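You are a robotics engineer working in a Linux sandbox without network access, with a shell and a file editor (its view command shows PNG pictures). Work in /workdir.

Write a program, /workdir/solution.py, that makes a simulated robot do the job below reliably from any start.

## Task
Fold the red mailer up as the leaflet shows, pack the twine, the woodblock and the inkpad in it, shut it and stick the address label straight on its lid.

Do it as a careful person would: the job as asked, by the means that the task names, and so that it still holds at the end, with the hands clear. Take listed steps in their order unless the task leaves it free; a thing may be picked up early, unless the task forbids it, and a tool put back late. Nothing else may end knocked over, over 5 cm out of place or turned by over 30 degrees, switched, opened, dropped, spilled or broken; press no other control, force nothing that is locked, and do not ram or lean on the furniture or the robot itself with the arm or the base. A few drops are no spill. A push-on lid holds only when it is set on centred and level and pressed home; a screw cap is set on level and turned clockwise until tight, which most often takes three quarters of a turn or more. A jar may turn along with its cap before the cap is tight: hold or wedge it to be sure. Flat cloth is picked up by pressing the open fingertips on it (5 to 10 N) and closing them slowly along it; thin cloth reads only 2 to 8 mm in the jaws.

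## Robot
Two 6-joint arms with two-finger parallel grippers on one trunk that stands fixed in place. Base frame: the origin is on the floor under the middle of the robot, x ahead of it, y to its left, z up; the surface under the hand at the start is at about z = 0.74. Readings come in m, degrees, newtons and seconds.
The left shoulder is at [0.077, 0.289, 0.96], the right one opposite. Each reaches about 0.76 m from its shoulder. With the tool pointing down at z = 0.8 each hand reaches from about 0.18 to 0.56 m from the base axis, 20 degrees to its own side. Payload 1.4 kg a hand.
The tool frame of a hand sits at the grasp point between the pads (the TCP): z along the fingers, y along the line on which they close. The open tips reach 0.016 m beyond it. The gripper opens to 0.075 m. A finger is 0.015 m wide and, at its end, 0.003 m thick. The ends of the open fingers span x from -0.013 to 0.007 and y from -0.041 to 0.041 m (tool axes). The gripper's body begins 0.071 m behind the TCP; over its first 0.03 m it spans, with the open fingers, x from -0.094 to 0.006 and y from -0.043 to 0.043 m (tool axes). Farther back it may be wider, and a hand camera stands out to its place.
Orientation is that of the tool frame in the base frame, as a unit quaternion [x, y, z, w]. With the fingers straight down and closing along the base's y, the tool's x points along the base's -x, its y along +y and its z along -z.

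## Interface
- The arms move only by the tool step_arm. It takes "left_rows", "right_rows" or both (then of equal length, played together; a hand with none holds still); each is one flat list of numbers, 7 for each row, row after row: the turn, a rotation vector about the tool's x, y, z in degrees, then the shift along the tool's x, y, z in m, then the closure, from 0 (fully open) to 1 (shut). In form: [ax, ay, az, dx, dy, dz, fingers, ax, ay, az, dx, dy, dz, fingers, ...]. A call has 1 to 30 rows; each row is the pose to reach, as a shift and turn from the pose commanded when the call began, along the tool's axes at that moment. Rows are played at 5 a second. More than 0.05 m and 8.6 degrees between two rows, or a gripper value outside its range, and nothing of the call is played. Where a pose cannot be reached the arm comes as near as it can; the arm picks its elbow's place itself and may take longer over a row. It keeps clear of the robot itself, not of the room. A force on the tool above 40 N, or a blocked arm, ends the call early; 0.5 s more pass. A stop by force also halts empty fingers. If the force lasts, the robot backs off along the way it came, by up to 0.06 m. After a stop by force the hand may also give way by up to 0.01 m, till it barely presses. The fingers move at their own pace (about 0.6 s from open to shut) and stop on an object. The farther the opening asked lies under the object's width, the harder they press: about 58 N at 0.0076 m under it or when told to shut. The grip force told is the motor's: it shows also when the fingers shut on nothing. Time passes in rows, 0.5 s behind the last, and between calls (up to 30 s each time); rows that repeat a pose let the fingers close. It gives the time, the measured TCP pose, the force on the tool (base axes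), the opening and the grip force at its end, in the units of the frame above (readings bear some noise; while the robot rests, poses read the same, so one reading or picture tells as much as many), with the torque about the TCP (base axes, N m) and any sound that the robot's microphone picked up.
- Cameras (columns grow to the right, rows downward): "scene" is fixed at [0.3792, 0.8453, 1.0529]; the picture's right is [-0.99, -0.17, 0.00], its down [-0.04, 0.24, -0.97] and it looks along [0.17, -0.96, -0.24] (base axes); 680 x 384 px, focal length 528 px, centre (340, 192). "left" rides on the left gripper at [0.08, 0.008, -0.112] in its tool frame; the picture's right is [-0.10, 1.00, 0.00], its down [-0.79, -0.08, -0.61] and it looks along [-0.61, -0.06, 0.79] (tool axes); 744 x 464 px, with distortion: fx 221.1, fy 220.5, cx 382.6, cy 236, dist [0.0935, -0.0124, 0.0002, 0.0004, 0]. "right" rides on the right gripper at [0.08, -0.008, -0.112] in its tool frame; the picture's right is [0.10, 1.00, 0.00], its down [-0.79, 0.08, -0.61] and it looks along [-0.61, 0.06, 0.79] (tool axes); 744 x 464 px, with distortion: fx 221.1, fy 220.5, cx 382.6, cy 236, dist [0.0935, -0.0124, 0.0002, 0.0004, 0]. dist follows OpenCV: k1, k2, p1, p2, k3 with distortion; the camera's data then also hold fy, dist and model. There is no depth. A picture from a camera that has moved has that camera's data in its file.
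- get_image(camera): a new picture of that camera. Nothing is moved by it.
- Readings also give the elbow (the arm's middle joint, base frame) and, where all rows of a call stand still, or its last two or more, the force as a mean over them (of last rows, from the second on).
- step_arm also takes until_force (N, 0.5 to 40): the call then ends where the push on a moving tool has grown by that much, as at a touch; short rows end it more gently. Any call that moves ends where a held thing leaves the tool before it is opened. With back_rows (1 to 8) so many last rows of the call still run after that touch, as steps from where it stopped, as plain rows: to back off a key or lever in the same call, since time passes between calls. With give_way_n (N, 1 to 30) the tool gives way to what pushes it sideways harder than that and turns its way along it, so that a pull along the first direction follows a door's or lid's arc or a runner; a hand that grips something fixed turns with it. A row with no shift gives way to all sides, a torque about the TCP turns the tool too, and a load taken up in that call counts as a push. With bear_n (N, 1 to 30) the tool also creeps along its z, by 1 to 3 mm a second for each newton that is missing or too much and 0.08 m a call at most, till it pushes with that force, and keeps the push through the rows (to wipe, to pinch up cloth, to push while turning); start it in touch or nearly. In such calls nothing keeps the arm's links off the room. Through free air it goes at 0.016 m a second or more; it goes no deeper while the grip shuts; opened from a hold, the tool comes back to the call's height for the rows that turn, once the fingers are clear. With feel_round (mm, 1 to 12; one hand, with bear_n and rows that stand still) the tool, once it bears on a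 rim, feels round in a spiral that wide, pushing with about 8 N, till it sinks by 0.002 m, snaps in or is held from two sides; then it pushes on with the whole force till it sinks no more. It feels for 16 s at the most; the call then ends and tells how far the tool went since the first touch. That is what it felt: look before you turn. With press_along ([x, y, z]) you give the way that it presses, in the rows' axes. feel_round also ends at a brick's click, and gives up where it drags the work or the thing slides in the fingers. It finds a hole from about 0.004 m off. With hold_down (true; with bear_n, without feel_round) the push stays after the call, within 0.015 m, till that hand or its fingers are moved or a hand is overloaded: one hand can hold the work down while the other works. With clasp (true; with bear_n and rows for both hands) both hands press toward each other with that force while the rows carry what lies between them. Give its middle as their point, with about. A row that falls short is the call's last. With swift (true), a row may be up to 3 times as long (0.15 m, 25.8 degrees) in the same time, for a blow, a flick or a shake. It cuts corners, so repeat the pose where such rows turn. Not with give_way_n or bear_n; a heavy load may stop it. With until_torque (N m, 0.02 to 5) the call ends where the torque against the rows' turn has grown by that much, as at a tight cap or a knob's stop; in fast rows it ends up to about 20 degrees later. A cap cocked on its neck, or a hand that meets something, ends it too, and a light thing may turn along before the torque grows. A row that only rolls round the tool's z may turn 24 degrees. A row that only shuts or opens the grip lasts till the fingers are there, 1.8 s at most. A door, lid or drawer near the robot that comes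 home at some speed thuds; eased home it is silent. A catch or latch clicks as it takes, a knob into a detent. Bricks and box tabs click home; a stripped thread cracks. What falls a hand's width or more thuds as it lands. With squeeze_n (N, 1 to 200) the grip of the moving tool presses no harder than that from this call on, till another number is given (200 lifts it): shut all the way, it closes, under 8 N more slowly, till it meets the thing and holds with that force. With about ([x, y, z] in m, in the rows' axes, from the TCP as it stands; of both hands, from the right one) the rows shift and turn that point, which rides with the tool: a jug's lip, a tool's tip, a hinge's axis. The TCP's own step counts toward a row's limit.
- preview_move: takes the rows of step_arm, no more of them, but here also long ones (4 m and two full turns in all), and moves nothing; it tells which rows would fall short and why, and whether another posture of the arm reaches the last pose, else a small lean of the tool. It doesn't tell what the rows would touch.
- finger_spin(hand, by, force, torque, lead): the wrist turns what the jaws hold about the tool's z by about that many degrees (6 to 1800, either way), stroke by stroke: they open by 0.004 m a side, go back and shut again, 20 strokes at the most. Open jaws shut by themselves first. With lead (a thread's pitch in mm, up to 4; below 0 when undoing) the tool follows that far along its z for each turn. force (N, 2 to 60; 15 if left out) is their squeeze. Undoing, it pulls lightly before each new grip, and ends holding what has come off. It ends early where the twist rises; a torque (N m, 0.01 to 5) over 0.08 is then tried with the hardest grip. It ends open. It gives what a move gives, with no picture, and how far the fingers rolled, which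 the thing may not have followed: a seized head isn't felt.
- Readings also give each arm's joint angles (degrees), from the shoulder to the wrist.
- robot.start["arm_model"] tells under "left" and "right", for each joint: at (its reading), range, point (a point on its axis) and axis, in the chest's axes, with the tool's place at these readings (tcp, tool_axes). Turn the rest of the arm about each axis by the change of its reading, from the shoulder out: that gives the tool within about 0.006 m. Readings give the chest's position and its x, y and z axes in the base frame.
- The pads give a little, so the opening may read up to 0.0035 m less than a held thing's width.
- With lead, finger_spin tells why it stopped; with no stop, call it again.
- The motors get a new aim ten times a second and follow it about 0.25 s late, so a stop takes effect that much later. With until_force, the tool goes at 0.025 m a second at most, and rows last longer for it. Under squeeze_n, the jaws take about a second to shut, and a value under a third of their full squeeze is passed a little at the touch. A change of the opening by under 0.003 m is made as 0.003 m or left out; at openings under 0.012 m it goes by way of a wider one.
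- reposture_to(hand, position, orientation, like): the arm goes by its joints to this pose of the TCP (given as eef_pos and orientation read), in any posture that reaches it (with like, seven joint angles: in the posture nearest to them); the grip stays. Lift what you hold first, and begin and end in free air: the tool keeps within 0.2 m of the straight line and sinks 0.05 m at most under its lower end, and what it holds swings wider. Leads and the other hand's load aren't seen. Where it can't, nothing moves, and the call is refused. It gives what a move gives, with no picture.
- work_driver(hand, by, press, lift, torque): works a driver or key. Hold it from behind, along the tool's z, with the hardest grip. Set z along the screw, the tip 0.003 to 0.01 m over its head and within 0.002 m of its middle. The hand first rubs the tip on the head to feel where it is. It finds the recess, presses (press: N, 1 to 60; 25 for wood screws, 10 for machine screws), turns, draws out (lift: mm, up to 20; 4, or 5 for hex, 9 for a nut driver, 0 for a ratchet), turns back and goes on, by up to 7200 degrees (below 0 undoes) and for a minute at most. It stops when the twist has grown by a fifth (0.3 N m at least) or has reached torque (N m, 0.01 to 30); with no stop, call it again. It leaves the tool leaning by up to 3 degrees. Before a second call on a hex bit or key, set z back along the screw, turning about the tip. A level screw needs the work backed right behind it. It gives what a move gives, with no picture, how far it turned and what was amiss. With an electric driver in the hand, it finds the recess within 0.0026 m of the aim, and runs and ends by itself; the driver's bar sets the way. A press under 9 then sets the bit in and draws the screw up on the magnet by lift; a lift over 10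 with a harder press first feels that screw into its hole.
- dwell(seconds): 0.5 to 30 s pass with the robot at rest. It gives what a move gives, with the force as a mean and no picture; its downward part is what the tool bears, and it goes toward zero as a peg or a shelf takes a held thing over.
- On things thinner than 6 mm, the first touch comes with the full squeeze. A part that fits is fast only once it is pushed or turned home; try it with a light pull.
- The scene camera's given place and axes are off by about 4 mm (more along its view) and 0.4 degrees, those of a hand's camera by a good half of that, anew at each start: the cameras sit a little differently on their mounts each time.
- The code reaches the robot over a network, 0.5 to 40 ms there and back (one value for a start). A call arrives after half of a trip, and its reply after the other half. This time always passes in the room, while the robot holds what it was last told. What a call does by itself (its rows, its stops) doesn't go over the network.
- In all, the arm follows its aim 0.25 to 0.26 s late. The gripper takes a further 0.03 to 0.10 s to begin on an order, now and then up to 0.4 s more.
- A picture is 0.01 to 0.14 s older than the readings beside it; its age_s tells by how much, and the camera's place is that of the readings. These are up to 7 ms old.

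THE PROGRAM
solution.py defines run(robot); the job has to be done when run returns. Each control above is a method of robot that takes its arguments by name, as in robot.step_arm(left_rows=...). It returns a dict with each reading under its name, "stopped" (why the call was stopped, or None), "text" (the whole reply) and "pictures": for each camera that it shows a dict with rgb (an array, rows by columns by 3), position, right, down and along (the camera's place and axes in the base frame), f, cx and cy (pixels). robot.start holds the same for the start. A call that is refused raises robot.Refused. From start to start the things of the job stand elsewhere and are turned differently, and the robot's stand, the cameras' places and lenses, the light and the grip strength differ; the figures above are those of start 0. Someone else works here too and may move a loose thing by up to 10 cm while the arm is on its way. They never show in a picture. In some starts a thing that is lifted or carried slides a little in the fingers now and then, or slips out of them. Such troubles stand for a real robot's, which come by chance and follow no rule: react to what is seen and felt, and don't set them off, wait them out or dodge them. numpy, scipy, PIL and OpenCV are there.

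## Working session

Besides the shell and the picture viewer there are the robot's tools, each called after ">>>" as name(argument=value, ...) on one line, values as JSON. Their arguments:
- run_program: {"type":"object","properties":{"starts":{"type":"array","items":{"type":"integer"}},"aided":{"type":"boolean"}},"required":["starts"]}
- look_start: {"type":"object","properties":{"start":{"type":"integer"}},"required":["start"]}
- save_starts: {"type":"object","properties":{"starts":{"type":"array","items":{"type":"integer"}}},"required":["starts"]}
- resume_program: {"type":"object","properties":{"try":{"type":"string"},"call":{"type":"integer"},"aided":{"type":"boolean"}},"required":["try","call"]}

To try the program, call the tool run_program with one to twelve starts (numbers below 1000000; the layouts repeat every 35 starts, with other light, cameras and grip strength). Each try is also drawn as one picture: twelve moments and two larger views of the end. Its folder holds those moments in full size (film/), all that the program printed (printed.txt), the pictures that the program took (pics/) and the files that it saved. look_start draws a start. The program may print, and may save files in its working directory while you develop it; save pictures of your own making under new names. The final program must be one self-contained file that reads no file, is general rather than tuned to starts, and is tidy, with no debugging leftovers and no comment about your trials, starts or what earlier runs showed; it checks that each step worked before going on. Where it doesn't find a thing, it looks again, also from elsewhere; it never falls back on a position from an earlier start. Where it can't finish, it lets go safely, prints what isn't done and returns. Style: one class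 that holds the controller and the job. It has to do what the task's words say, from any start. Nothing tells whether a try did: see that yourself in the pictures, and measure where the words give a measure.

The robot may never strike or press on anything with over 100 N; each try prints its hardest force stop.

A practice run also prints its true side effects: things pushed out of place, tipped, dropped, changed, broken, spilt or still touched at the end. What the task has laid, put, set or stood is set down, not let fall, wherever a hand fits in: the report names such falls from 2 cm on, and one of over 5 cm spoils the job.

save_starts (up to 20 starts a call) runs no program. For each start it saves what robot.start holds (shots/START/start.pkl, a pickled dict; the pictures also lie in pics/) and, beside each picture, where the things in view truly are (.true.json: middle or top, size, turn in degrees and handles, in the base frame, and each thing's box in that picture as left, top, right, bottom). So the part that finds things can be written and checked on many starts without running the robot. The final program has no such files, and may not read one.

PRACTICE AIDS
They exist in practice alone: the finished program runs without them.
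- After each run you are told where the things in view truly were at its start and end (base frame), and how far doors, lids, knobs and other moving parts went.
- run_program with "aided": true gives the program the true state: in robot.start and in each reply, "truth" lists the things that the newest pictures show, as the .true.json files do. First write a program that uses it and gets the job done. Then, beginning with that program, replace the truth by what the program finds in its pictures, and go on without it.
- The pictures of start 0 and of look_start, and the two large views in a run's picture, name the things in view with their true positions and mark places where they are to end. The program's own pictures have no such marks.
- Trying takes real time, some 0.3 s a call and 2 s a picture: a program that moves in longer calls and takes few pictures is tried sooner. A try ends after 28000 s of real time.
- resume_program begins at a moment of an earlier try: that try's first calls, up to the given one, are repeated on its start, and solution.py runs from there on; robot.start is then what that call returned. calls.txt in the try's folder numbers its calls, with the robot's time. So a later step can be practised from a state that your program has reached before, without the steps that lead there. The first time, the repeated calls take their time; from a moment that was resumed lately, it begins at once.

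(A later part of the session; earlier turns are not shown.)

```bash
cd /workdir && cat src/00_head.py src/01_model.py src/05_plan.py
```

```text
import re

import cv2
import numpy as np
from scipy.linalg import block_diag
from scipy.spatial.transform import Rotation

HANDS = LEFT, RIGHT = "left", "right"
SIDE = {"left": 1.0, "right": -1.0}
OTHER = {"left": "right", "right": "left"}
DOWN = np.diag([-1.0, 1.0, -1.0])
UP = np.array([0.0, 0.0, 1.0])
TABLE = 0.74
OPEN = 0.075
TIP = np.array([0.0, 0.0, 0.0155])

# Arm: joint ranges (degrees), joint stiffness (N m a degree) and link lengths (m).
Q_LOW = np.array([-148.0, -88.0, 2.0, -88.0, 2.0, -118.0])
Q_HIGH = np.array([173.0, 118.0, 175.0, 88.0, 178.0, 118.0])
STIFFNESS = np.radians([250.0, 330.0, 270.0, 20.0, 18.0, 12.0])
SLACK = np.array([0.03, 0.03, 0.03, 0.1, 0.1, 0.1])
JOINT_LEVER = np.array([0.45, 0.4, 0.4, 0.25, 0.2, 0.2])
SHOULDER, UPPER, FORE, FORE_OFF, WRIST, HAND, HAND_OFF = 0.0202, 0.264, 0.2448, 0.06, 0.0735, 0.1668, 0.044


def rot(axis, degrees):
    """Rotation matrix about "x", "y", "z" or a given unit vector."""
    if isinstance(axis, str):
        axis = np.eye(3)["xyz".index(axis)]
    return cv2.Rodrigues(np.radians(degrees) * np.asarray(axis, float))[0]


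def pose(p=(0.0, 0.0, 0.0), R=None):
    T = np.eye(4)
    T[:3, 3] = p
    if R is not None:
        T[:3, :3] = R
    return T


def inv(T):
    return pose(-T[:3, :3].T @ T[:3, 3], T[:3, :3].T)


def apply(T, points):
    return np.asarray(points, float) @ T[:3, :3].T + T[:3, 3]


def raised(T, height):
    return pose(height * UP) @ T


def cos_sin(degrees):
    return np.array([np.cos(np.radians(degrees)), np.sin(np.radians(degrees))])


def turn_of(R):
    """Rotation vector in degrees."""
    return Rotation.from_matrix(R[:3, :3]).as_rotvec(degrees=True)


def turned(vector):
    """Rotation matrix of a rotation vector in degrees."""
    return cv2.Rodrigues(np.radians(np.asarray(vector, float)))[0]


def unit(v):
    v = np.asarray(v, float)
    return v / np.linalg.norm(v, axis=-1, keepdims=True)


def wrap(degrees, period=360.0):
    return (degrees + period / 2) % period - period / 2


def blend(A, B, t):
    return pose(A[:3, 3] + t * (B[:3, 3] - A[:3, 3]), A[:3, :3] @ turned(t * turn_of(inv(A) @ B)))


def arm_base(hand):
    return np.array([0.06, 0.3 * SIDE[hand], 0.96])


def arm_chain(hand, q):
    """Points on the six joint axes, the axes, and the tool's pose."""
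    s = SIDE[hand]
    R = rot("z", -s * q[0])
    points, axes = [arm_base(hand)], [-s * UP]
    for link, angle in (([SHOULDER, 0, 0], q[1]), ([0, 0, UPPER], q[2]), ([-FORE_OFF, 0, FORE], q[3])):
        points.append(points[-1] + R @ link)
        axes.append(R[:, 1])
        R = R @ rot("y", angle)
    points += [points[-1] + WRIST * R[:, 2]] * 2
    axes.append(-s * R[:, 0])
    R = R @ rot("x", -s * (q[4] - 90))
    axes.append(-s * R[:, 2])
    R = R @ rot("z", -s * q[5])
    return np.array(points), np.array(axes), pose(points[-1] + R @ [HAND_OFF, 0, HAND], R)


def arm_angles(hand, T):
    """Joint angles for a tool pose, and how many degrees they stay inside their ranges."""
    s = SIDE[hand]
    wrist = apply(T, [-HAND_OFF, 0, -HAND]) - arm_base(hand)
    heading = np.degrees(np.arctan2(wrist[1], wrist[0]))
    R = rot("z", -heading) @ T[:3, :3]
    pitch = np.degrees(np.arctan2(R[0, 2], R[2, 2])) % 360
    swing = np.degrees(np.arcsin(np.clip(-R[1, 2], -1, 1)))
    roll = np.degrees(np.arctan2(R[1, 0], R[1, 1]))
    out = np.hypot(*wrist[:2]) - SHOULDER - WRIST * np.sin(np.radians(pitch))
    up = wrist[2] - WRIST * np.cos(np.radians(pitch))
    fore = np.hypot(FORE, FORE_OFF)
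    cosine = (out ** 2 + up ** 2 - UPPER ** 2 - fore ** 2) / (2 * UPPER * fore)
    bend = np.arccos(np.clip(cosine, -1, 1))
    lift = np.degrees(np.arctan2(out, up) - np.arctan2(fore * np.sin(bend), UPPER + fore * np.cos(bend)))
    elbow = np.degrees(bend + np.arctan2(FORE_OFF, FORE))
    q = np.array([-s * heading, lift, elbow, pitch - lift - elbow, 90 - s * swing, -s * roll])
    margin = min((q - Q_LOW).min(), (Q_HIGH - q).min(), np.degrees(bend) - 12 - 100 * max(cosine - 1, 0))
    return q, margin


def hand_axes(heading, lean=0.0, tilt=0.0):
    """Tool orientation. The gripper's bulge faces the heading; lean swings the fingertips toward the heading,
    tilt swings them to its left."""
    return rot("z", heading) @ rot("x", tilt) @ rot("y", -lean) @ DOWN


def hand_balls(gap):
    """Balls (x, y, z, radius in tool axes) that cover fingers, gripper body and camera."""
    balls = [(x, side * (gap * 500 + r / 2), z, r) for side in (-1, 1) for x, z, r in
             ((0, 8, 7), (-5, -8, 11), (-5, -28, 13), (-24, -28, 13), (-6, -54, 17), (-30, -54, 17), (-55, -56, 16),
              (-80, -64, 16))]
    balls += [(x, y, -80, 17) for x in (-8, -32, -56, -80) for y in (-29, 0, 29)]
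    balls += [(-44, 0, z, 32) for z in (-105, -135, -165, -195)] + [(-85, 0, -100, 20)]
    balls += [(x, 0, -122, 10) for x in (0, 20, 40, 60)] + [(86, 0, -121, 22)]
    return np.array(balls) / 1000


def arm_balls(hand, tip, gap):
    """Balls that cover a hand with its fingertips at a pose, its wrist and its forearm."""
    tool = tip @ pose(-TIP)
    points, axes, _ = arm_chain(hand, arm_angles(hand, tool)[0])
    balls = hand_balls(gap)
    out = SIDE[hand] * axes[4]
    wrist = [(*(points[4] + 0.06 * out), 0.038), (*((points[3] + points[4]) / 2 + 0.04 * out), 0.035)]
    wrist += [(*(points[3] + t * (points[2] - points[3])), 0.042) for t in (0, 0.2, 0.4, 0.6)]
    return np.r_[np.c_[apply(tool, balls[:, :3]), balls[:, 3]], wrist]


def block_gap(balls, frame, half):
    """Distance from each ball to a block with the given half sizes."""
    beyond = np.abs(apply(inv(frame), balls[..., :3])) - half
    return np.linalg.norm(beyond.clip(0), axis=-1) + beyond.max(-1).clip(None, 0) - balls[..., 3]


def ball_gap(a, b):
    return (np.linalg.norm(a[..., None, :3] - b[:, :3], axis=-1) - b[:, 3]).min(-1) - a[..., 3]


TRUNK = (pose([0.055, 0, 0.848]), np.array([0.115, 0.5, 0.033]))


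CARD = 0.003


def mailer_panels():
    """The flat blank in mm (x to the right, y toward the lid): parent, a point on the crease, its axis, outline."""
    def both(half):
        return half + [(-x, y) for x, y in half[::-1]]

    ear = [(85, 59), (135, 60), (137.1, 63), (137.1, 96.5), (112.5, 110.4), (85, 112.2)]
    panels = {
        "base": (None, (0, 0), (1, 0), both([(88, -56.5), (88, 56.5)])),
        "front": ("base", (0, -56.5), (-1, 0), both([(85, -114), (85, -56.5)])),
        "back": ("base", (0, 56.5), (1, 0), both([(85, 56.5), (85, 114)])),
        "lid": ("back", (0, 114), (1, 0), both([(77, 114), (77, 224)])),
        "tuck": ("lid", (0, 224), (1, 0), both([(72, 224), (72, 255), (69.5, 265), (62, 272.3), (52, 275)])),
    }
    sided = {
        "front ear": ("front", 84.8, [(x, -y) for x, y in ear[::-1]]),
        "back ear": ("back", 84.8, ear),
        "outer": ("base", 88.2, [(88, -57.8), (146.2, -57.8), (146.2, 57.8), (88, 57.8)]),
        "top": ("{} outer", 146.2, [(146.2, -53.5), (153, -53.5), (153, 53.5), (146.2, 53.5)]),
        "inner": ("{} top", 153, [(153, -53.5), (209, -50.5), (209, 50.5), (153, 53.5)]),
        "wing": ("lid", 77, [(77, 116.5), (90, 121), (100, 128.2), (110, 139.2), (118, 150.5), (125.9, 164.5),
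                             (125.9, 200.5), (77, 217.5)]),
    }
    for side, s in (("left", -1), ("right", 1)):
        for name, (parent, x, outline) in sided.items():
            panels[f"{side} {name}"] = (parent.format(side), (s * x, 0), (0, -s),
                                        [(s * u, v) for u, v in outline[::s]])
    return {name: (parent, np.array([*at, 0]) / 1000, np.array([*axis, 0.0]), np.array(outline) / 1000)
            for name, (parent, at, axis, outline) in panels.items()}


PANELS = mailer_panels()
CREASES = list(PANELS)[1:]


def lineage(name):
    """A panel and the panels that carry it, without the base."""
    return [] if name == "base" else [name] + lineage(PANELS[name][0])


def panel_frames(box, angles):
    """For each panel, the pose that takes flat blank coordinates to the room."""
    frames = {"base": box}
    for name in CREASES:
        parent, at, axis, _ = PANELS[name]
        R = rot(axis, angles.get(name, 0.0))
        frames[name] = frames[parent] @ pose(at - R @ at, R)
    return frames


def outline_normals(outline):
    step = np.roll(outline, -1, 0) - outline
    return unit(np.c_[step[:, 1], -step[:, 0]])


def beyond_outline(outline, points):
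    """How far plane points lie outside a convex outline (below 0: inside)."""
    normals = outline_normals(outline)
    return (points[..., :2] @ normals.T - (outline * normals).sum(1)).max(-1)


def panel_gap(balls, name, frame):
    local = apply(inv(frame), balls[..., :3])
    return np.hypot(beyond_outline(PANELS[name][3], local).clip(0), local[..., 2]) - balls[..., 3] - CARD / 2


def blank_gap(box, points):
    """How far points lie outside the flat blank, seen from above."""
    local = apply(inv(box), points)
    return np.min([beyond_outline(panel[3], local) for panel in PANELS.values()], axis=0)


def edge_samples(spacing=0.005):
    """Points along the panels' edges: panel, place, outward normal, whether the edge is a cut one."""
    samples = []
    for name, (_, _, _, outline) in PANELS.items():
        for a, b, n in zip(outline, np.roll(outline, -1, 0), outline_normals(outline)):
            count = int(np.linalg.norm(b - a) / spacing)
            for t in (np.arange(count) + 0.5) / max(count, 1):
                p = a + t * (b - a)
                notch = name == "front" and abs(p[0]) < 0.013 and n[1] < -0.9
                tab = abs(p[0]) > 0.2085 and 0.016 < abs(p[1]) < 0.044
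                joined = any(beyond_outline(PANELS[o][3], p + 0.0008 * n) < 0 for o in PANELS if o != name)
                if not (notch or tab):
                    samples.append((name, [*p, 0], [*n, 0], not joined))
    slot = [((80, y), (1, 0)) for y in (22, 27, 32, 37)] + [((85.3, y), (-1, 0)) for y in (22, 27, 32, 37)]
    for p, n in slot + [((82.6, 18), (0, 1)), ((82.6, 41.5), (0, -1))]:
        samples += [("base", [a * p[0] / 1000, b * p[1] / 1000, 0], [a * n[0], b * n[1], 0], True)
                    for a in (-1, 1) for b in (-1, 1)]
    return [np.array(column) for column in zip(*samples)]


EDGE_PANEL, EDGE_POINT, EDGE_NORMAL, EDGE_CUT = edge_samples()
EDGE_INDEX = np.array([list(PANELS).index(name) for name in EDGE_PANEL])


def first_hit(frames, eye, points):
    """Along the rays from the eye through points: the nearest panel's index and its distance (1 at the point)."""
    nearest, index = np.full(points.shape[:-1], np.inf), np.full(points.shape[:-1], -1)
    for i, (name, T) in enumerate(frames.items()):
        start, way = apply(inv(T), eye), (points - eye) @ T[:3, :3]
        for face in (-CARD / 2, CARD / 2):
            t = (face - start[2]) / np.where(np.abs(way[..., 2]) < 1e-9, 1e-9, way[..., 2])
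            hit = (t > 0) & (t < nearest) & (beyond_outline(PANELS[name][3], start + t[..., None] * way) < 1e-4)
            nearest[hit], index[hit] = t[hit], i
    return index, nearest


def project(view, points):
    """Pixels of room points; NaN for points that the camera cannot see."""
    local = apply(inv(view["pose"]), points)
    flat = local[..., :2] / np.where(local[..., 2:] > 0.01, local[..., 2:], np.nan)
    r2 = (flat ** 2).sum(-1, keepdims=True)
    k1, k2, p1, p2, k3 = view["dist"]
    gain = np.where(r2 < 4.5, 1 + r2 * (k1 + r2 * (k2 + r2 * k3)), np.nan)
    skew = np.array([p2, p1])
    return (flat * (gain + 2 * (flat @ skew)[..., None]) + r2 * skew) * view["focal"] + view["centre"]


def rays(view, pixels):
    K = np.array([[view["focal"][0], 0, view["centre"][0]], [0, view["focal"][1], view["centre"][1]], [0, 0, 1]])
    pixels = np.asarray(pixels, float)
    flat = cv2.undistortPointsIter(pixels.reshape(-1, 1, 2), K, view["dist"], None, None, (3, 30, 1e-6))[:, 0]
    return (np.c_[flat, np.ones(len(flat))] @ view["pose"][:3, :3].T).reshape(*pixels.shape[:-1], 3)


def on_level(view, pixels, z):
    """Where the rays through pixels meet the level plane at height z."""
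    eye, way = view["pose"][:3, 3], rays(view, pixels)
    return eye + way * (z - eye[2]) / np.minimum(way[..., 2:], -1e-3)


def sample(image, pixels):
    """Image values at pixels given as a 2-D grid; 0 outside the picture."""
    pixels = np.nan_to_num(pixels, nan=-9).clip(-9, 9999).astype(np.float32)
    return cv2.remap(image, pixels[..., 0], pixels[..., 1], cv2.INTER_LINEAR)


def make_view(picture, balance):
    rgb = cv2.GaussianBlur(picture["rgb"] * np.float32(balance), (0, 0), 0.6)
    R = Rotation.from_matrix(np.c_[picture["right"], picture["down"], picture["along"]]).as_matrix()
    return {"rgb": rgb, "pose": pose(picture["position"], R), "centre": np.array([picture["cx"], picture["cy"]]) - 0.5,
            "focal": np.array([picture["f"], picture.get("fy", picture["f"])]),
            "dist": np.asarray(picture.get("dist", np.zeros(5)), float)}


def redness(rgb):
    """About 0.45 on the card and under 0.2 on wood, paper and the robot."""
    return (rgb[..., 0] - rgb[..., 1]) / (rgb[..., 0] + rgb[..., 1] + 12)


def is_card(rgb):
    return (redness(rgb) > 0.27) & (rgb[..., 2] > 0.66 * rgb[..., 1] - 4)


# Poses from which the left hand's camera gauges its arm: shift from the middle of the work, heading, lean, tilt.
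GAUGING = [(0, 0.07, 0.12, -60, 15, 0), (0.05, 0.19, 0.1, -100, 15, -10), (-0.02, 0.16, 0.11, -80, 40, 10),
           (0.1, 0.05, 0.06, -40, 35, 0), (0.05, 0, 0.05, 0, 15, -20), (-0.07, 0.06, 0.045, -30, -8, 0),
           (0, 0.02, 0.045, -110, 20, 25), (-0.01, 0.12, 0.1, -10, 0, 15)]

# How the right hand sweeps an ear in: the ear's angle, the fingertips' place (mm), heading, lean and tilt.
EAR_STROKES = {
    "back": [(-30, (123, 86, 32), 102, 23, 54), (20, (123, 51, 29), 92, 31, 53), (50, (112, 34, 23), 87, 36, 53),
             (85, (92, 23, 22), 84, 39, 52), (115, (72, 25, 20), 84, 39, 52), (140, (58, 34, 19), 82, 41, 52),
             (162, (51, 46, 19), 79, 45, 52)],
    "front": [(-30, (122, -84, 32), 122, 37, 21), (20, (123, -45, 32), 122, 37, 21), (50, (112, -28, 32), 122, 37, 21),
              (85, (92, -20, 32), 122, 37, 21), (115, (73, -20, 32), 128, 35, 20), (140, (59, -24, 31), 136, 32, 17),
              (162, (51, -34, 31), 142, 30, 16)],
}

# The sites where the mailer is worked on: the best place, the hands' most awkward poses there (point in mm,
# heading, lean, tilt), the outline that lies on the table and the points that need the table under them.
SIDE_POSES = [((228, -25, 8), 90, 10, 45)] + [stroke[k][1:] for stroke in EAR_STROKES.values() for k in (0, 2, 6)]
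FLAT = EDGE_POINT[EDGE_CUT][::4]
FLAPS = FLAT[np.abs(FLAT[:, 1]) < 0.058]
CORNERS = [(-88, -50), (88, -50), (-88, 56), (88, 56)]
SITES = {
    "walls": ((0.43, -0.03, 6),
              {RIGHT: [((30, -135, 8), 0, 0, 45), ((-22, -135, 8), 0, 0, 45), ((30, -76, 8), 0, 12, -21)],
               LEFT: [((0, 288, 8), 0, 0, -48), ((0, 25, 197), 0, 16, -10), ((0, 228, 167), 0, 0, -40),
                      ((0, 15, 25), 0, 0, -15), ((-69, -59, 62), 0, 27, -2)]},
              FLAT, [(30, -125), (-22, -125), (-35, 282), (0, 285), (-70, -56), (-70, 56)]),
    RIGHT: ((0.44, 0.0, -80), {RIGHT: SIDE_POSES, LEFT: [((-50, -56, 23), 0, 27, 0)]}, FLAPS, CORNERS),
    LEFT: ((0.44, -0.04, -100),
           {RIGHT: [((85, 0, 6), 90, 30, 0)],
            LEFT: [((-x, y, z), 180 - heading, lean, -tilt) for (x, y, z), heading, lean, tilt in SIDE_POSES]},
           FLAPS.clip(None, 0.09), CORNERS),
    "lid": ((0.42, 0.0, -105), {RIGHT: [((132, 72, 165), 180, 60, 0), ((0, -35, 90), 180, 25, -20)],
                                LEFT: [((-135, 70, 135), 0, 60, 0), ((24, -55, 102), 90, 18, 0),
                                       ((18, -36, 88), 90, 36, 0), ((24, -28, 10), 90, 18, 0), ((-55, -15, 76), 180, -60, -72)]},
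            FLAPS.clip(-0.09, 0.09), CORNERS),
}

# Spots on the flat blank (mm) that fingertips may bear on to slide it, and the point that it is turned about.
BLANK_SPOTS = [(s * x, y, 2) for s in (-1, 1) for x, y in
               ((185, 0), (117, 0), (108, -80), (108, 80), (98, 180), (50, -85), (45, 248), (45, 170), (50, 0), (50, 85))]
HUB = np.array([0.0, 0.055, 0.0])
```

```bash
cd /workdir && cat src/10_core.py src/30_fold.py
```

```text
class Job:
    def __init__(self, robot):
        self.robot = robot
        self.now = robot.start
        self.cmd = {hand: self.read(hand) for hand in HANDS}
        self.gap = dict.fromkeys(HANDS, OPEN)
        self.mirror = 1
        self.blocks = {"trunk": TRUNK}
        self.things, self.sites = {}, {}
        self.map = dict.fromkeys(("edge", "low", "tall"), np.ones(MAP.shape[:2]))
        self.balance = {}
        self.x = np.r_[ARM_USUAL, ARM_USUAL, np.zeros(12 + len(CREASES))]
        self.cov = np.diag(np.r_[ARM_SPREAD, ARM_SPREAD, [0.4] * 3, [4, 4, 8], [0.1] * (6 + len(CREASES))] ** 2)

    # ------------------------------------------------------------------ moving

    def read(self, hand):
        return pose(self.now[f"{hand}_eef_pos"], Rotation.from_quat(self.now[f"{hand}_orientation"]).as_matrix())

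    def real(self, hand, reading):
        """The fingertips' real pose for a tool pose as the motors have it."""
        return true_tool(hand, self.x[PART[hand]], arm_angles(hand, reading)[0]) @ pose(TIP)

    def as_read(self, hand, tip):
        """The tool pose that the motors must have for the fingertips to be at a real pose."""
        reading = tip @ pose(-TIP)
        for _ in range(3):
            q = arm_angles(hand, reading)[0]
            reading = tip @ pose(-TIP) @ inv(true_tool(hand, self.x[PART[hand]], q)) @ arm_chain(hand, q)[2]
        return reading

    def tip(self, hand):
        return self.real(hand, self.read(hand))

    def aim(self, hand):
        return self.real(hand, self.cmd[hand])

    def pushing(self, hand, tip, force, point=None):
        """Where to aim the fingertips so that the soft joints leave them at a pose, pushing with a force."""
        q = arm_angles(hand, self.as_read(hand, tip))[0]
        points, axes, _ = arm_chain(hand, q)
        torques = (axes * np.cross((tip[:3, 3] if point is None else point) - points, force)).sum(1)
        return self.real(hand, arm_chain(hand, q + torques / STIFFNESS)[2])

    def ahead(self, hand, tip):
        """Where to aim the fingertips so that they get to a pose if they trail their aim as they do now."""
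        lag = self.aim(hand)[:3, 3] - self.tip(hand)[:3, 3]
        return pose(lag * min(1.0, 0.022 / (np.linalg.norm(lag) + 1e-9))) @ tip

    def margin(self, hand, tip):
        return arm_angles(hand, self.as_read(hand, tip))[1]

    def rows_to(self, hand, stations, speed):
        """Rows (motor pose, gap) through stations: fingertip poses, or (pose, gap) pairs."""
        rows, last, gap = [], self.cmd[hand], self.gap[hand]
        for station in stations:
            tip, new_gap = station if isinstance(station, tuple) else (station, gap)
            goal = last if tip is None else self.as_read(hand, tip)
            step = inv(last) @ goal
            count = int(max(np.linalg.norm(step[:3, 3]) * 5 / speed, np.linalg.norm(turn_of(step)) / 8.3)) + 1
            rows += [(blend(last, goal, t), gap + t * (new_gap - gap)) for t in np.arange(1, count + 1) / count]
            last, gap = goal, new_gap
        if min(arm_angles(hand, T)[1] for T, _ in rows) < min(0.5, arm_angles(hand, self.cmd[hand])[1] - 0.2):
            raise Trouble(f"the {hand} arm cannot reach that far")
        return rows

    def play(self, paths, speed=0.24, carrying=False):
        """Move hands through their stations together. Returns whether all of it was played."""
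        rows = {hand: self.rows_to(hand, stations, speed) for hand, stations in paths.items()}
        length = max(map(len, rows.values()))
        rows = {hand: own + own[-1:] * (length - len(own)) for hand, own in rows.items()}
        for first in range(0, length, 30):
            flat, begin = {}, dict(self.cmd)
            for hand, own in rows.items():
                steps = [(inv(begin[hand]) @ T, gap) for T, gap in own[first:first + 30]]
                flat[f"{hand}_rows"] = [float(v) for D, gap in steps
                                        for v in (*turn_of(D), *D[:3, 3], np.clip(1 - gap / OPEN, 0, 1))]
                self.cmd[hand], self.gap[hand] = own[first:first + 30][-1]
            self.now = self.robot.step_arm(**flat)
            if self.now["stopped"] or "out of reach" in self.now["text"]:
                self.cmd = {hand: self.read(hand) for hand in HANDS}
                row = re.search(r"in row (\d+).*left the tool", self.now["text"])
                if carrying or not row:
                    return False
                # Card that gives way between the fingers ends a call too; both hands then take up their aims again.
                rest = {hand: rows[hand][min(first + int(row[1]), length) - 1:] if hand in rows
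                        else [(begin[hand], self.gap[hand])] for hand in HANDS}
                return self.play({hand: [(self.real(hand, T), gap) for T, gap in rest[hand]] for hand in HANDS})
        return True

    def move(self, hand, *stations, **options):
        return self.play({hand: stations}, **options)

    def fingers(self, hand, gap, **options):
        self.move(hand, (None, gap), None, **options)

    def wait(self, seconds):
        self.now = self.robot.dwell(seconds=seconds)

    def settle(self, hand, tip):
        """Make up for what the joints fall short of a pose in free air."""
        for _ in range(3):
            miss = inv(self.tip(hand)) @ tip
            if np.linalg.norm(miss[:3, 3]) < 0.0025 and np.linalg.norm(turn_of(miss)) < 1.5:
                break
            self.move(hand, self.aim(hand) @ blend(np.eye(4), miss, 0.8))

    def room_gaps(self, balls):
        """For each fixed obstacle, its distance from each ball."""
        gaps = {name: block_gap(balls, *block) for name, block in self.blocks.items()}
        gaps["tall"] = map_value(self.map["tall"], balls) - balls[..., 3] + 0.3 * (balls[..., 2] - TABLE)
        return gaps

    def gaps(self, hand, balls):
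        """For each obstacle, its distance from each of an arm's balls."""
        other = OTHER[hand]
        gaps = self.room_gaps(balls)
        gaps.update({name: block_gap(balls, placed(self.things[name]), [*THINGS[name][3][0][0].max(0), 0.018])
                     for name in GOODS if name in self.things})
        gaps.update({name: panel_gap(balls, name, T) for name, T in panel_frames(self.box(), self.angles()).items()})
        gaps["arm"] = ball_gap(balls, arm_balls(other, self.tip(other), self.gap[other]))
        gaps["table"] = balls[..., 2] - balls[..., 3] - TABLE
        return gaps

    def clearance(self, hand, tips, gap, but=(), load=(-0.03, 0.0)):
        """For each pose, the arm's least distance from an obstacle. load: how far ahead a held ball is, its radius."""
        balls = np.array([[*arm_balls(hand, tip, gap), [*apply(tip, [0, 0, load[0]]), load[1]]] for tip in tips])
        return np.min([gaps for name, gaps in self.gaps(hand, balls).items() if name not in but], axis=0).min(1)

    def ease(self, hand, tips, gap, but=()):
        """How much room each of some poses leaves, to obstacles and (2 mm for a degree) to the joints' limits."""
        return np.minimum(self.clearance(hand, tips, gap, but), [0.002 * self.margin(hand, tip) for tip in tips])

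    def route(self, hand, goal, gap, **options):
        """Fingertip poses along a short way to a goal that keeps clear of all that is known."""
        ends = [self.aim(hand), goal]
        first, last = (arm_angles(hand, T @ pose(-TIP))[0] for T in ends)
        at_ends = self.clearance(hand, ends, gap, **options)

        def trace(*knots):
            steps = [a + t * (b - a) for a, b in zip(knots, knots[1:])
                     for t in np.linspace(0, 1, int(np.abs((b - a) * JOINT_LEVER).sum() / 2) + 2)[1:]]
            tips = np.array([arm_chain(hand, q)[2] @ pose(TIP) for q in steps])
            needed = np.min([np.minimum(c + 0.15 * np.linalg.norm(tips[:, :3, 3] - T[:3, 3], axis=1), 0.025)
                             for c, T in zip(at_ends, ends)], axis=0)
            return tips if (self.clearance(hand, tips, gap, **options) > needed - 0.003).all() else None

        rng = np.random.default_rng(0)
        ways = [[first, last]]
        for spread in np.linspace(0.03, 1, 700):
            shares = np.sort(rng.uniform(-0.2, 1.2, rng.integers(1, 3))).clip(0, 1)
            vias = [first + t * (last - first) + spread * rng.normal([0, -20, 0, 0, 0, 0], 25) for t in shares]
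            ways.append([first, *np.clip(vias, Q_LOW + [9, 9, 30, 9, 9, 9], Q_HIGH - 9), last])
        for knots in sorted(ways, key=lambda way: np.linalg.norm(np.diff(way, axis=0) * JOINT_LEVER, axis=1).sum()):
            if len(knots) == 2 or self.clearance(hand, [arm_chain(hand, q)[2] @ pose(TIP) for q in knots[1:-1]],
                                                 gap, **options).min() > min(*at_ends, 0.025):
                tips = trace(*knots)
                if tips is not None:
                    return [*tips[1:-1:2], goal]
        raise Trouble(f"there is no free way for the {hand} hand")

    def go(self, hand, goal, gap=0.0):
        """Travel through free air."""
        for _ in range(3):
            if self.move(hand, *[(tip, gap) for tip in self.route(hand, goal, max(gap, self.gap[hand]))]):
                return
        raise Trouble(f"the {hand} hand is held up on its way")

    def park(self, *hands):
        """Take hands out of the way, to where their cameras overlook the table."""
        for hand in hands:
            self.go(hand, pose([0.29, 0.34 * SIDE[hand], 0.94], hand_axes(-55 * SIDE[hand], 15)))

    def let_go(self, hand, gap, back=0.05):
        """Stop pushing, open the fingers and draw them straight back."""
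        self.move(hand, (self.tip(hand), gap), None, self.tip(hand) @ pose([0, 0, -back]), speed=0.12)

    def lift(self, *hands, height=0.025):
        self.play({hand: [raised(self.tip(hand), height)] for hand in hands})

    def press(self, hand, tip, force=18.0):
        """Set the shut fingertips on the card and bear down on it."""
        self.go(hand, raised(tip, 0.012))
        self.settle(hand, raised(tip, 0.012))
        self.move(hand, raised(tip, -0.002), None, self.pushing(hand, tip, -force * UP), speed=0.05)

    # ------------------------------------------------------------------ seeing

    def view(self, camera, picture=None):
        picture = picture or self.robot.get_image(camera=camera)["pictures"][camera]
        if camera not in self.balance:
            view = make_view(picture, 1)
            rgb = sample(view["rgb"], project(view, ground_grid((0.48, -0.05), 0.25, 0.01, TABLE)))
            ratio = WOOD / np.median(np.r_[rgb[is_wood(rgb) & (rgb[..., 0] < 250)], [WOOD]], axis=0)
            self.balance[camera] = ratio / ratio[0]
        view = make_view(picture, self.balance[camera])
        view.update(camera=camera, given=view["pose"], slack=np.full(6, 0.01), robot=robot_mask(view["rgb"]))
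        if camera in HANDS:
            view["q"] = arm_angles(camera, self.read(camera))[0]
            view["lag"] = arm_angles(camera, self.cmd[camera])[0] - view["q"]
            view["slack"] = SLACK + 0.2 * np.abs(view["lag"])
        view["pose"] = self.camera_pose(view, self.x)
        view["straight"] = straighten(view)
        return view

    @staticmethod
    def camera_pose(view, x):
        e = x[PART[view["camera"]]]
        if view["camera"] == "scene":
            return view["given"] @ pose(e[3:] / 1000, turned(e[:3]))
        mount = camera_mount(view["camera"]) @ pose(e[9:12] / 1000, turned(e[6:9]))
        return true_tool(view["camera"], e, view["q"]) @ mount

    def box(self, x=None):
        """The mailer's frame: the middle of its base, halfway through the card."""
        e = (self.x if x is None else x)[PART["box"]]
        return pose(e[3:] / 1000, turned([e[0], e[1], 0]) @ rot("z", e[2]))

    def angles(self, x=None):
        return dict(zip(CREASES, (self.x if x is None else x)[56:]))

    def forget(self, index, spread, value=None):
        self.cov[index, :] = self.cov[:, index] = 0
        self.cov[index, index] = spread ** 2
        if value is not None:
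            self.x[index] = value

    def expect(self, crease, angle, spread):
        self.forget(CREASE_AT[crease], spread, angle)

    def box_moved(self, mm, degrees, place=None):
        """Widen the doubt about where the mailer lies, around a new place (x, y, yaw) if one is given."""
        if place is not None:
            self.x[PART["box"]] = 0, 0, place[2], 1000 * place[0], 1000 * place[1], 1000 * (TABLE + CARD / 2)
        for index, spread in zip(range(50, 56), (0.05, 0.05, degrees, mm, mm, 0.1)):
            self.forget(index, spread)

    def find_edges(self, view, frames, reach):
        """Match the model's outline with the picture. Gives samples, their room points, found pixels, normals."""
        eye = view["pose"][:3, 3]
        T = np.array([frames[name] for name in EDGE_PANEL])
        middle = np.einsum("nij,nj->ni", T[:, :3, :3], EDGE_POINT) + T[:, :3, 3]
        out, face = np.einsum("nij,nj->ni", T[:, :3, :3], EDGE_NORMAL), T[:, :3, 2]
        along = np.cross(face, out)
        aside = unit(np.cross(along, middle - eye))
        aside *= np.sign((aside * out).sum(1))[:, None]
        facing = np.sign(((eye - middle) * face).sum(1))
        points = middle + face * CARD / 2 * np.where(EDGE_CUT, facing, np.sign((aside * face).sum(1)))[:, None]
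        pixel = np.linalg.norm(points - eye, axis=1) / view["focal"][0]
        hits, depths = first_hit(frames, eye, points + aside * pixel[:, None] * np.array([-1.5, 1.5, 3.5])[:, None, None])
        cut_shows = EDGE_CUT & (-facing * (aside * face).sum(1) * CARD > pixel) & (depths[1] > 0.97)
        inner_faces = np.array([apply(inv(frame), eye)[2] > 0 for frame in frames.values()] + [False])
        deeper = (facing < 0) & inner_faces[hits[2]]
        clear = (hits[0] == EDGE_INDEX) & ((hits[1:] < 0).all(0) | cut_shows | deeper | EDGE_CUT & (hits == 0).all(0))
        at = project(view, points)
        tangent = unit(project(view, points + 0.001 * along) - at)
        normal = np.c_[tangent[:, 1], -tangent[:, 0]]
        normal *= np.sign(((project(view, points + 0.001 * aside) - at) * normal).sum(1))[:, None]
        steps = np.arange(-reach - 2, reach + 2.01, 0.5)
        across = at[:, None] + steps[:, None] * normal[:, None]
        strip = sample(view["rgb"], across)
        level = strip[..., 0] - np.where(deeper, 2.4, 1.25)[:, None] * strip[..., 1]
        ends = is_card(strip)[:, :-8] & (level[:, 7:-1] < 0.62 * level[:, :-8]) & (strip[:, 8:, 0] > 0)
        before, fall, after = (level[:, k:k - 8] - level[:, k + 2:k - 6] for k in (2, 3, 4))
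        peaks = ends & (fall > 5) & (fall >= before) & (fall > after) & (sample(view["robot"], across)[:, 8:] == 0)
        best = np.arange(len(at)), (peaks * fall / (1 + (steps[4:-4] / reach) ** 2)).argmax(1)
        good = clear & peaks[best]
        shift = steps[best[1] + 4] + 0.25 * (after - before)[best] / np.maximum((2 * fall - before - after)[best], 1e-6)
< truncated lines 269-382 >
...* UP
        self.go(hand, station(spot + 0.02 * UP, OPEN, -2.8), OPEN)
        self.move(hand, station(spot + 0.006 * UP, OPEN, -2.8), None)
        self.settle(hand, station(spot + 0.006 * UP, OPEN, -2.8))
        self.move(hand, station(spot - 0.003 * UP, OPEN, -dip), None, station(spot, OPEN, -dip, 0, bear),
                  (station(spot, 0.071, -dip, 3, bear), 0.069), (station(spot, 0.069, -dip, 6, bear), 0.0635), None,
                  station(spot, 0.069, 0.5 - dip, push, bear), speed=0.05)
        for roll in (7, 14, 21):
            width = self.now[f"{hand}_finger_gap"] - 0.001
            spot[:2] = apply(self.tip(hand), [0, side * width / 2, 0])[:2]
            self.move(hand, (station(spot, width, roll, push, bear), width - 0.004), speed=0.04)
        self.wait(3)
        self.say('held', hands=[hand])  # dev
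        self.move(hand, (station(spot - 0.002 * UP, OPEN, roll), OPEN), None, station(spot + 0.02 * UP, OPEN, 16))
        self.say('pried', hands=[hand])  # dev

    def behind(self, wall, x, angle, radius, tilt, off=3):
        """Fingertips behind the front (-1) or back (1) wall when it stands at an angle."""
        c, s = cos_sin(angle)
        return self.at([x, wall * (56.5 + radius * c + off * s), radius * s - off * c], 0, 0, -wall * tilt)

    def recheck(self, *scan, mm=3):
        """Look again with both hands' cameras, as the mailer may have shifted."""
        self.box_moved(mm, mm / 2)
        self.look(scan=scan)

    def hold_down(self, hand, *station):
        """Bear on the card hard enough for the other hand to work on it."""
        self.go(hand, raised(self.at(*station), 0.03))
        self.recheck()
        self.press(hand, self.at(*station), 22)
        self.recheck(mm=1.5)

    def slip_under(self, hand, x, edge, tilt):
        """Slide the lower of the open fingers along the table under a raised edge. Gives that finger's offset."""
        way = np.sign(edge)
        lower = pose([0, -0.014 * way, 0])
        outside, inside = (self.at([x, edge + far * way, 1], 0, 0, -way * tilt) @ lower for far in (14, -11))
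        self.move(hand, (raised(outside, 0.005), 0.028), self.pushing(hand, outside, -1.5 * UP), None,
                  self.pushing(hand, inside, self.way([0, -2.5 * way, -1.5])), speed=0.05)
        self.say('under', hands=[hand])  # dev
        return lower

    def loosen_front(self):
        """Bend the front wall up a little while the other hand still has the flat lid to bear on."""
        for dip in (4.5, 5.5, 4, 6.5, 5):
            self.go(RIGHT, self.at([30, -100, 60], 0, 0, 15), OPEN)
            self.hold_down(LEFT, [20, 135, 2], 0, 0, -30)
            self.pry(RIGHT, (30, -114), 1, 12, dip)
            self.lift(LEFT)
            self.go(RIGHT, self.at([30, -135, 30], 0, 0, 45), 0.028)
            self.recheck(("front", 0, 25))
            if self.angles()["front"] > 6.5:
                return
        raise Trouble("the front wall would not come up")

    def overfold(self, hand, name, x, hold, away):
        """Push a wall that is partly up far past square, so that it springs back to square.

        The other hand bears on the card at the station hold, and withdraws to away once the push points down."""
        holder, wall, most = OTHER[hand], 1 if name == "back" else -1, 162
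        for attempt in range(4):
            if attempt:
                self.hold_down(holder, *hold)
            self.move(hand, (self.at([x, 104 * wall, 12], 0, 0, -44 * wall), 0), self.at([x, 84 * wall, 15], 0, 0, -44 * wall),
                      *[self.behind(wall, x, *station) for station in ((85, 45, 40), (110, 47, 34), (125, 47, 30))],
                      self.pushing(hand, self.behind(wall, x, 138, 47, 28), self.way([0, -7 * wall, -9])), speed=0.09)
            self.move(holder, raised(self.tip(holder), 0.012), *[self.at(*station) for station in away], speed=0.12)
            self.move(hand, self.pushing(hand, self.behind(wall, x, most, 46, 20), self.way([0, -4 * wall, -14])), speed=0.04)
            self.move(hand, self.ahead(hand, self.behind(wall, x, most, 46, 20)))
            self.wait(3)
            self.say('held', hands=[hand])  # dev
            self.move(hand, *[self.behind(wall, x, *station) for station in ((135, 47, 25), (105, 50, 32), (55, 75, 40))],
                      speed=0.1)
            self.expect(name, 88, 4)
            for side in HANDS:
                self.expect(f"{side} {name} ear", -10, 4)
            self.recheck((name, 5, 100), mm=5)
            if self.angles()[name] > 86.5:
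                return
            most = min(most + 1.7 * (90 - self.angles()[name]) * (self.angles()[name] > 70), 174)
        if self.angles()[name] < 80:
            raise Trouble(f"the {name} wall would not stay up")

    def raise_back(self):
        """Lift the lid by its tuck flap, and the back wall with it."""
        hold = [-10, -46, 2], 0, 0, 40
        for dip in (4.5, 5.5, 4, 6.5, 5):
            self.go(LEFT, self.at([0, 245, 60]), OPEN)
            self.hold_down(RIGHT, *hold)
            if self.angles()["tuck"] < 12:
                self.pry(LEFT, (-35, 275), -1, 0, dip)
            self.go(LEFT, self.at([0, 286, 36], 0, 0, -48), 0.028)
            self.recheck(("tuck", 0, 30))
            if self.angles()["tuck"] > 6:
                lower = self.slip_under(LEFT, 0, 274, 48)
                self.move(LEFT, self.behind(1, 0, 10, 201, 48) @ lower, self.behind(1, 0, 22, 199, 48) @ lower, speed=0.1)
                self.move(LEFT, (self.behind(1, 0, 23, 199, 48), 0), None, None, speed=0.04)
                self.say('grip', hands=[LEFT])  # dev
                if self.now["left_finger_gap"] > 0.001:
                    break
            self.lift(RIGHT)
        else:
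            raise Trouble("the lid would not come up")
        radius = np.linalg.norm(1000 * apply(inv(self.box()), self.tip(LEFT)[:3, 3]) - [0, 56.5, 0])
        self.move(LEFT, *[self.pushing(LEFT, self.behind(1, 0, angle, radius, tilt) @ pose(R=rot("y", (45 - angle) / 3.5)),
                                       self.way([0, *4 * cos_sin(angle)]))
                          for angle, tilt in ((45, 40), (65, 28), (85, 18), (100, 10))], speed=0.1)
        self.wait(2)
        self.say('up')  # dev
        self.move(LEFT, self.tip(LEFT), (None, 0.04), None, self.behind(1, 0, 70, radius, 30),
                  self.behind(1, 0, 45, radius + 40, 40), speed=0.12)
        for crease, angle in (("back", 46), ("lid", 1), ("tuck", 0)):
            self.expect(crease, angle, 3)
        self.recheck(("back", 10, 65))
        self.move(LEFT, (self.behind(1, 0, max(self.angles()["back"] - 20, 4), 225, 45), 0))
        self.overfold(LEFT, "back", 0, hold, [([0, -75, 18], 0, 0, 44), ([22, -140, 20], 0, 0, 44)])

    def raise_front(self):
        hold = [-70, 5, 2], 0, 15, 0
        for _ in range(3):
            self.go(RIGHT, self.at([22, -130, 30], 0, 0, 45), 0.028)
            self.hold_down(LEFT, *hold)
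            lower = self.slip_under(RIGHT, 22, -114, 45)
            self.move(RIGHT, *[self.pushing(RIGHT, self.behind(-1, 22, angle, 43, 45, 2) @ lower,
                                            self.way([0, *(2 + angle / 16) * cos_sin(90 - angle)]))
                               for angle in (22, 45, 60, 75)], None, None, speed=0.07)
            self.say('lifted', hands=[RIGHT])  # dev
            self.move(RIGHT, self.behind(-1, 22, 45, 53, 45) @ lower, self.at([22, -128, 20], 0, 0, 45) @ lower,
                      (self.at([22, -128, 14], 0, 0, 44), 0), speed=0.1)
            self.recheck(("front", 0, 60))
            if self.angles()["front"] > 24:
                return self.overfold(RIGHT, "front", 22, hold, [([-85, -10, 70], 0, 15, 0)])
            self.lift(LEFT)
        raise Trouble("no finger would go under the front wall")

    def grip_card(self, hand, where, gap, back):
        """Close the fingers on a panel. where: gives the fingertips' pose from the present estimate."""
        for _ in range(3):
            self.go(hand, where() @ pose([0, 0, -back]), gap)
            self.recheck()
            self.move(hand, where() @ pose([0, 0, -0.8 * back]), where(), speed=0.1)
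            self.fingers(hand, 0)
            self.say('grip', hands=[hand])  # dev
            if self.now[f"{hand}_finger_gap"] > 0.001:
                return
            self.let_go(hand, gap, back)
        raise Trouble(f"the {hand} hand could not get hold of the mailer")

    def grip_front(self, hand):
        def where():
            c, s = cos_sin(self.angles()["front"])
            return self.at([-50, -56.5 - 35 * c, 25 * s], 0, 27, -2)

        self.grip_card(hand, where, 0.034, 0.052)

    def shift(self, hand, site, held):
        """Slide the mailer to a site by a panel that a hand holds at a given pose."""
        if not self.lies_at(self.sites[site]):
            first, last = self.box(), placed(self.sites[site], TABLE + CARD / 2)
            self.move(hand, *[blend(first, last, t) @ inv(first) @ held for t in np.linspace(0, 1, 9)], None, speed=0.1)
            self.box_moved(6, 4, self.sites[site])

    def stand_by(self, hand):
        """Put a hand where its camera sees its side of the mailer."""
        self.go(hand, self.at([150, -20, 110], 135, 25, 15))

    def fold_ear(self, hand, wall):
        """Sweep an ear in, far past square so that it springs back to square."""
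        name, way = f"{hand} {wall} ear", 1 if wall == "back" else -1
        for further in (0, 3, 6, 6):
            stations = [self.pushing(hand, self.at([x, y + way * further * (angle > 150), z], *turn),
                                     self.way([*-cos_sin(way * (90 - angle)), 0]) * (1 + angle / 80))
                        for angle, (x, y, z), *turn in EAR_STROKES[wall]]
            self.go(hand, stations[0])
            self.move(hand, *stations, speed=0.07)
            self.wait(2)
            self.say('ear', hands=[hand])  # dev
            self.move(hand, *stations[-2:1:-1], stations[2] @ pose([0, 0, -0.04]), speed=0.12)
            self.expect(name, 90, 8)
            self.stand_by(hand)
            self.recheck((name, -10, 120), mm=4)
            if self.angles()[name] > 84:
                return
        if self.angles()[name] < 70:
            raise Trouble(f"the {name} would not stay in")

    def roll_side(self, hand):
        """Raise a side wall and roll it over the ears."""
        holder = OTHER[hand]

        def station(x, z, gap, tilt, y=0.0, lean=30.0):
            """The tip of the finger that is nearer the middle of the box is at x, z."""
            return self.at([x, y, z], 90, lean, tilt) @ pose([0, -self.mirror * gap / 2000, 0]), gap / 1000

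        def behind(centre, radius, angle):
            return np.add(centre, radius * cos_sin(angle) + 3 * cos_sin(angle - 90))

        self.go(hand, *station(228, 14, 0, 45, -25, 10))
        level, edge = self.aim(holder), self.at([-88, 0, 0])[:3, 3]
        self.move(holder, pose(edge, rot(self.way([0, 1, 0]), -8 * self.mirror)) @ pose(-edge) @ self.tip(holder), None)
        self.say('tipped')  # dev
        self.move(hand, station(222, 8, 0, 45, -25, 10), station(198, 8, 0, 45, -25, 10),
                  station(*behind((88, 0), 108, 18), 0, 45, -25, 10), speed=0.1)
        self.move(holder, level, None)
        self.say('under', hands=[hand])  # dev
        self.move(hand, *[station(*behind((88, 0), 106, angle), gap, tilt, y, lean) for angle, gap, tilt, y, lean in
                          ((35, 0, 45, -25, 15), (55, 10, 45, -20, 25), (75, 30, 40, -10, 30), (90, 45, 35, 0, 30))], speed=0.1)
        self.move(hand, *[station(*behind((88, 58), 49, angle), gap, tilt) for angle, gap, tilt in
                          ((112, 50, 30), (135, 54, 25), (158, 56, 20), (180, 56, 14))], speed=0.08)
        self.say('r180', hands=[hand])  # dev
        for angle, tilt in ((195, 7), (210, 1), (228, -1), (246, -1)):
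            x, z = behind((81.5, 58), 43, angle)
            self.move(hand, station(x, z, 90 - x, tilt), speed=0.05)
        self.say('r246', hands=[hand])  # dev
        for part in ("outer", "top", "inner", "front ear", "back ear"):
            self.expect(f"{hand} {part}", 90, 1)

    def seat(self, hand):
        """Squeeze a rolled wall lightly and stroke it down, so that its tabs drop into their slots. True at a click."""
        self.move(hand, (self.at([85, 0, 18], 90, 30), 0.0075), None, None, speed=0.04)
        heard = self.now["text"]
        self.say('squeezed', hands=[hand])  # dev
        self.move(hand, self.at([85, 0, 6], 90, 30), None, speed=0.04)
        self.say('stroked', hands=[hand])  # dev
        return "click" in heard + self.now["text"]

    def hold_side(self, hand):
        hold = self.at([85, 0, 22], 90, 30)
        self.move(hand, (None, 0.014), None, hold, speed=0.06)
        self.fingers(hand, 0)
        self.move(hand, self.pushing(hand, hold, -8 * UP), None)

    def on_lid(self, back, lid, tilt=0):
        """Fingertips across the lid and its flat wing."""
        return self.at([58, 0, 66], 180, 60, -tilt, self.lid(back, lid))

    def grip_lid(self, hand):
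        def where():
            back = self.angles()["back"]
            return self.on_lid(back, self.angles()["lid"], max(0.3 * (86 - back), 0))

        self.grip_card(hand, where, 0.055, 0.085)

    def fold_side(self, hand, hold):
        """Fold the ears of one side and roll its wall over them. hold: the other hand's station, mirrored likewise."""
        holder, self.mirror = OTHER[hand], -SIDE[hand]
        self.park(hand)
        self.shift(holder, hand, raised(self.at(*hold), 0.002))
        self.move(holder, self.pushing(holder, self.at(*hold), -9 * UP), None)
        self.stand_by(hand)
        self.recheck(mm=6)
        for wall in ("back", "front"):
            self.fold_ear(hand, wall)
        self.roll_side(hand)
        seated = self.seat(hand)
        self.hold_side(hand)
        self.say('holding', hands=[hand])  # dev
        if not 0.006 < self.now[f"{hand}_finger_gap"] < 0.0095:
            raise Trouble(f"the {hand} wall would not roll in")
        return seated

    def fold_right(self):
        self.park(RIGHT)
        self.grip_front(LEFT)
        self.seated = {RIGHT: self.fold_side(RIGHT, ([-50, -56.5, 23], 0, 27))}

    def fold_left(self):
        self.let_go(LEFT, 0.03)
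        seated = self.seated
        seated[LEFT] = self.fold_side(LEFT, ([-85, 0, 22], 90, 30))
        for hand, self.mirror in ((RIGHT, 1), (LEFT, -1)) * 3:
            if not seated[hand]:
                self.move(hand, (self.at([85, 0, 20], 90, 30), 0.014), None)
                seated[hand] = self.seat(hand)
                self.hold_side(hand)
        self.note('seated', seated)  # dev
        self.mirror = 1
        self.let_go(LEFT, 0.025, 0.07)
        self.park(LEFT)
        self.shift(RIGHT, "lid", self.at([85, 0, 24], 90, 30))
        self.let_go(RIGHT, 0.025, 0.07)
        self.look(*HANDS, "scene")
```

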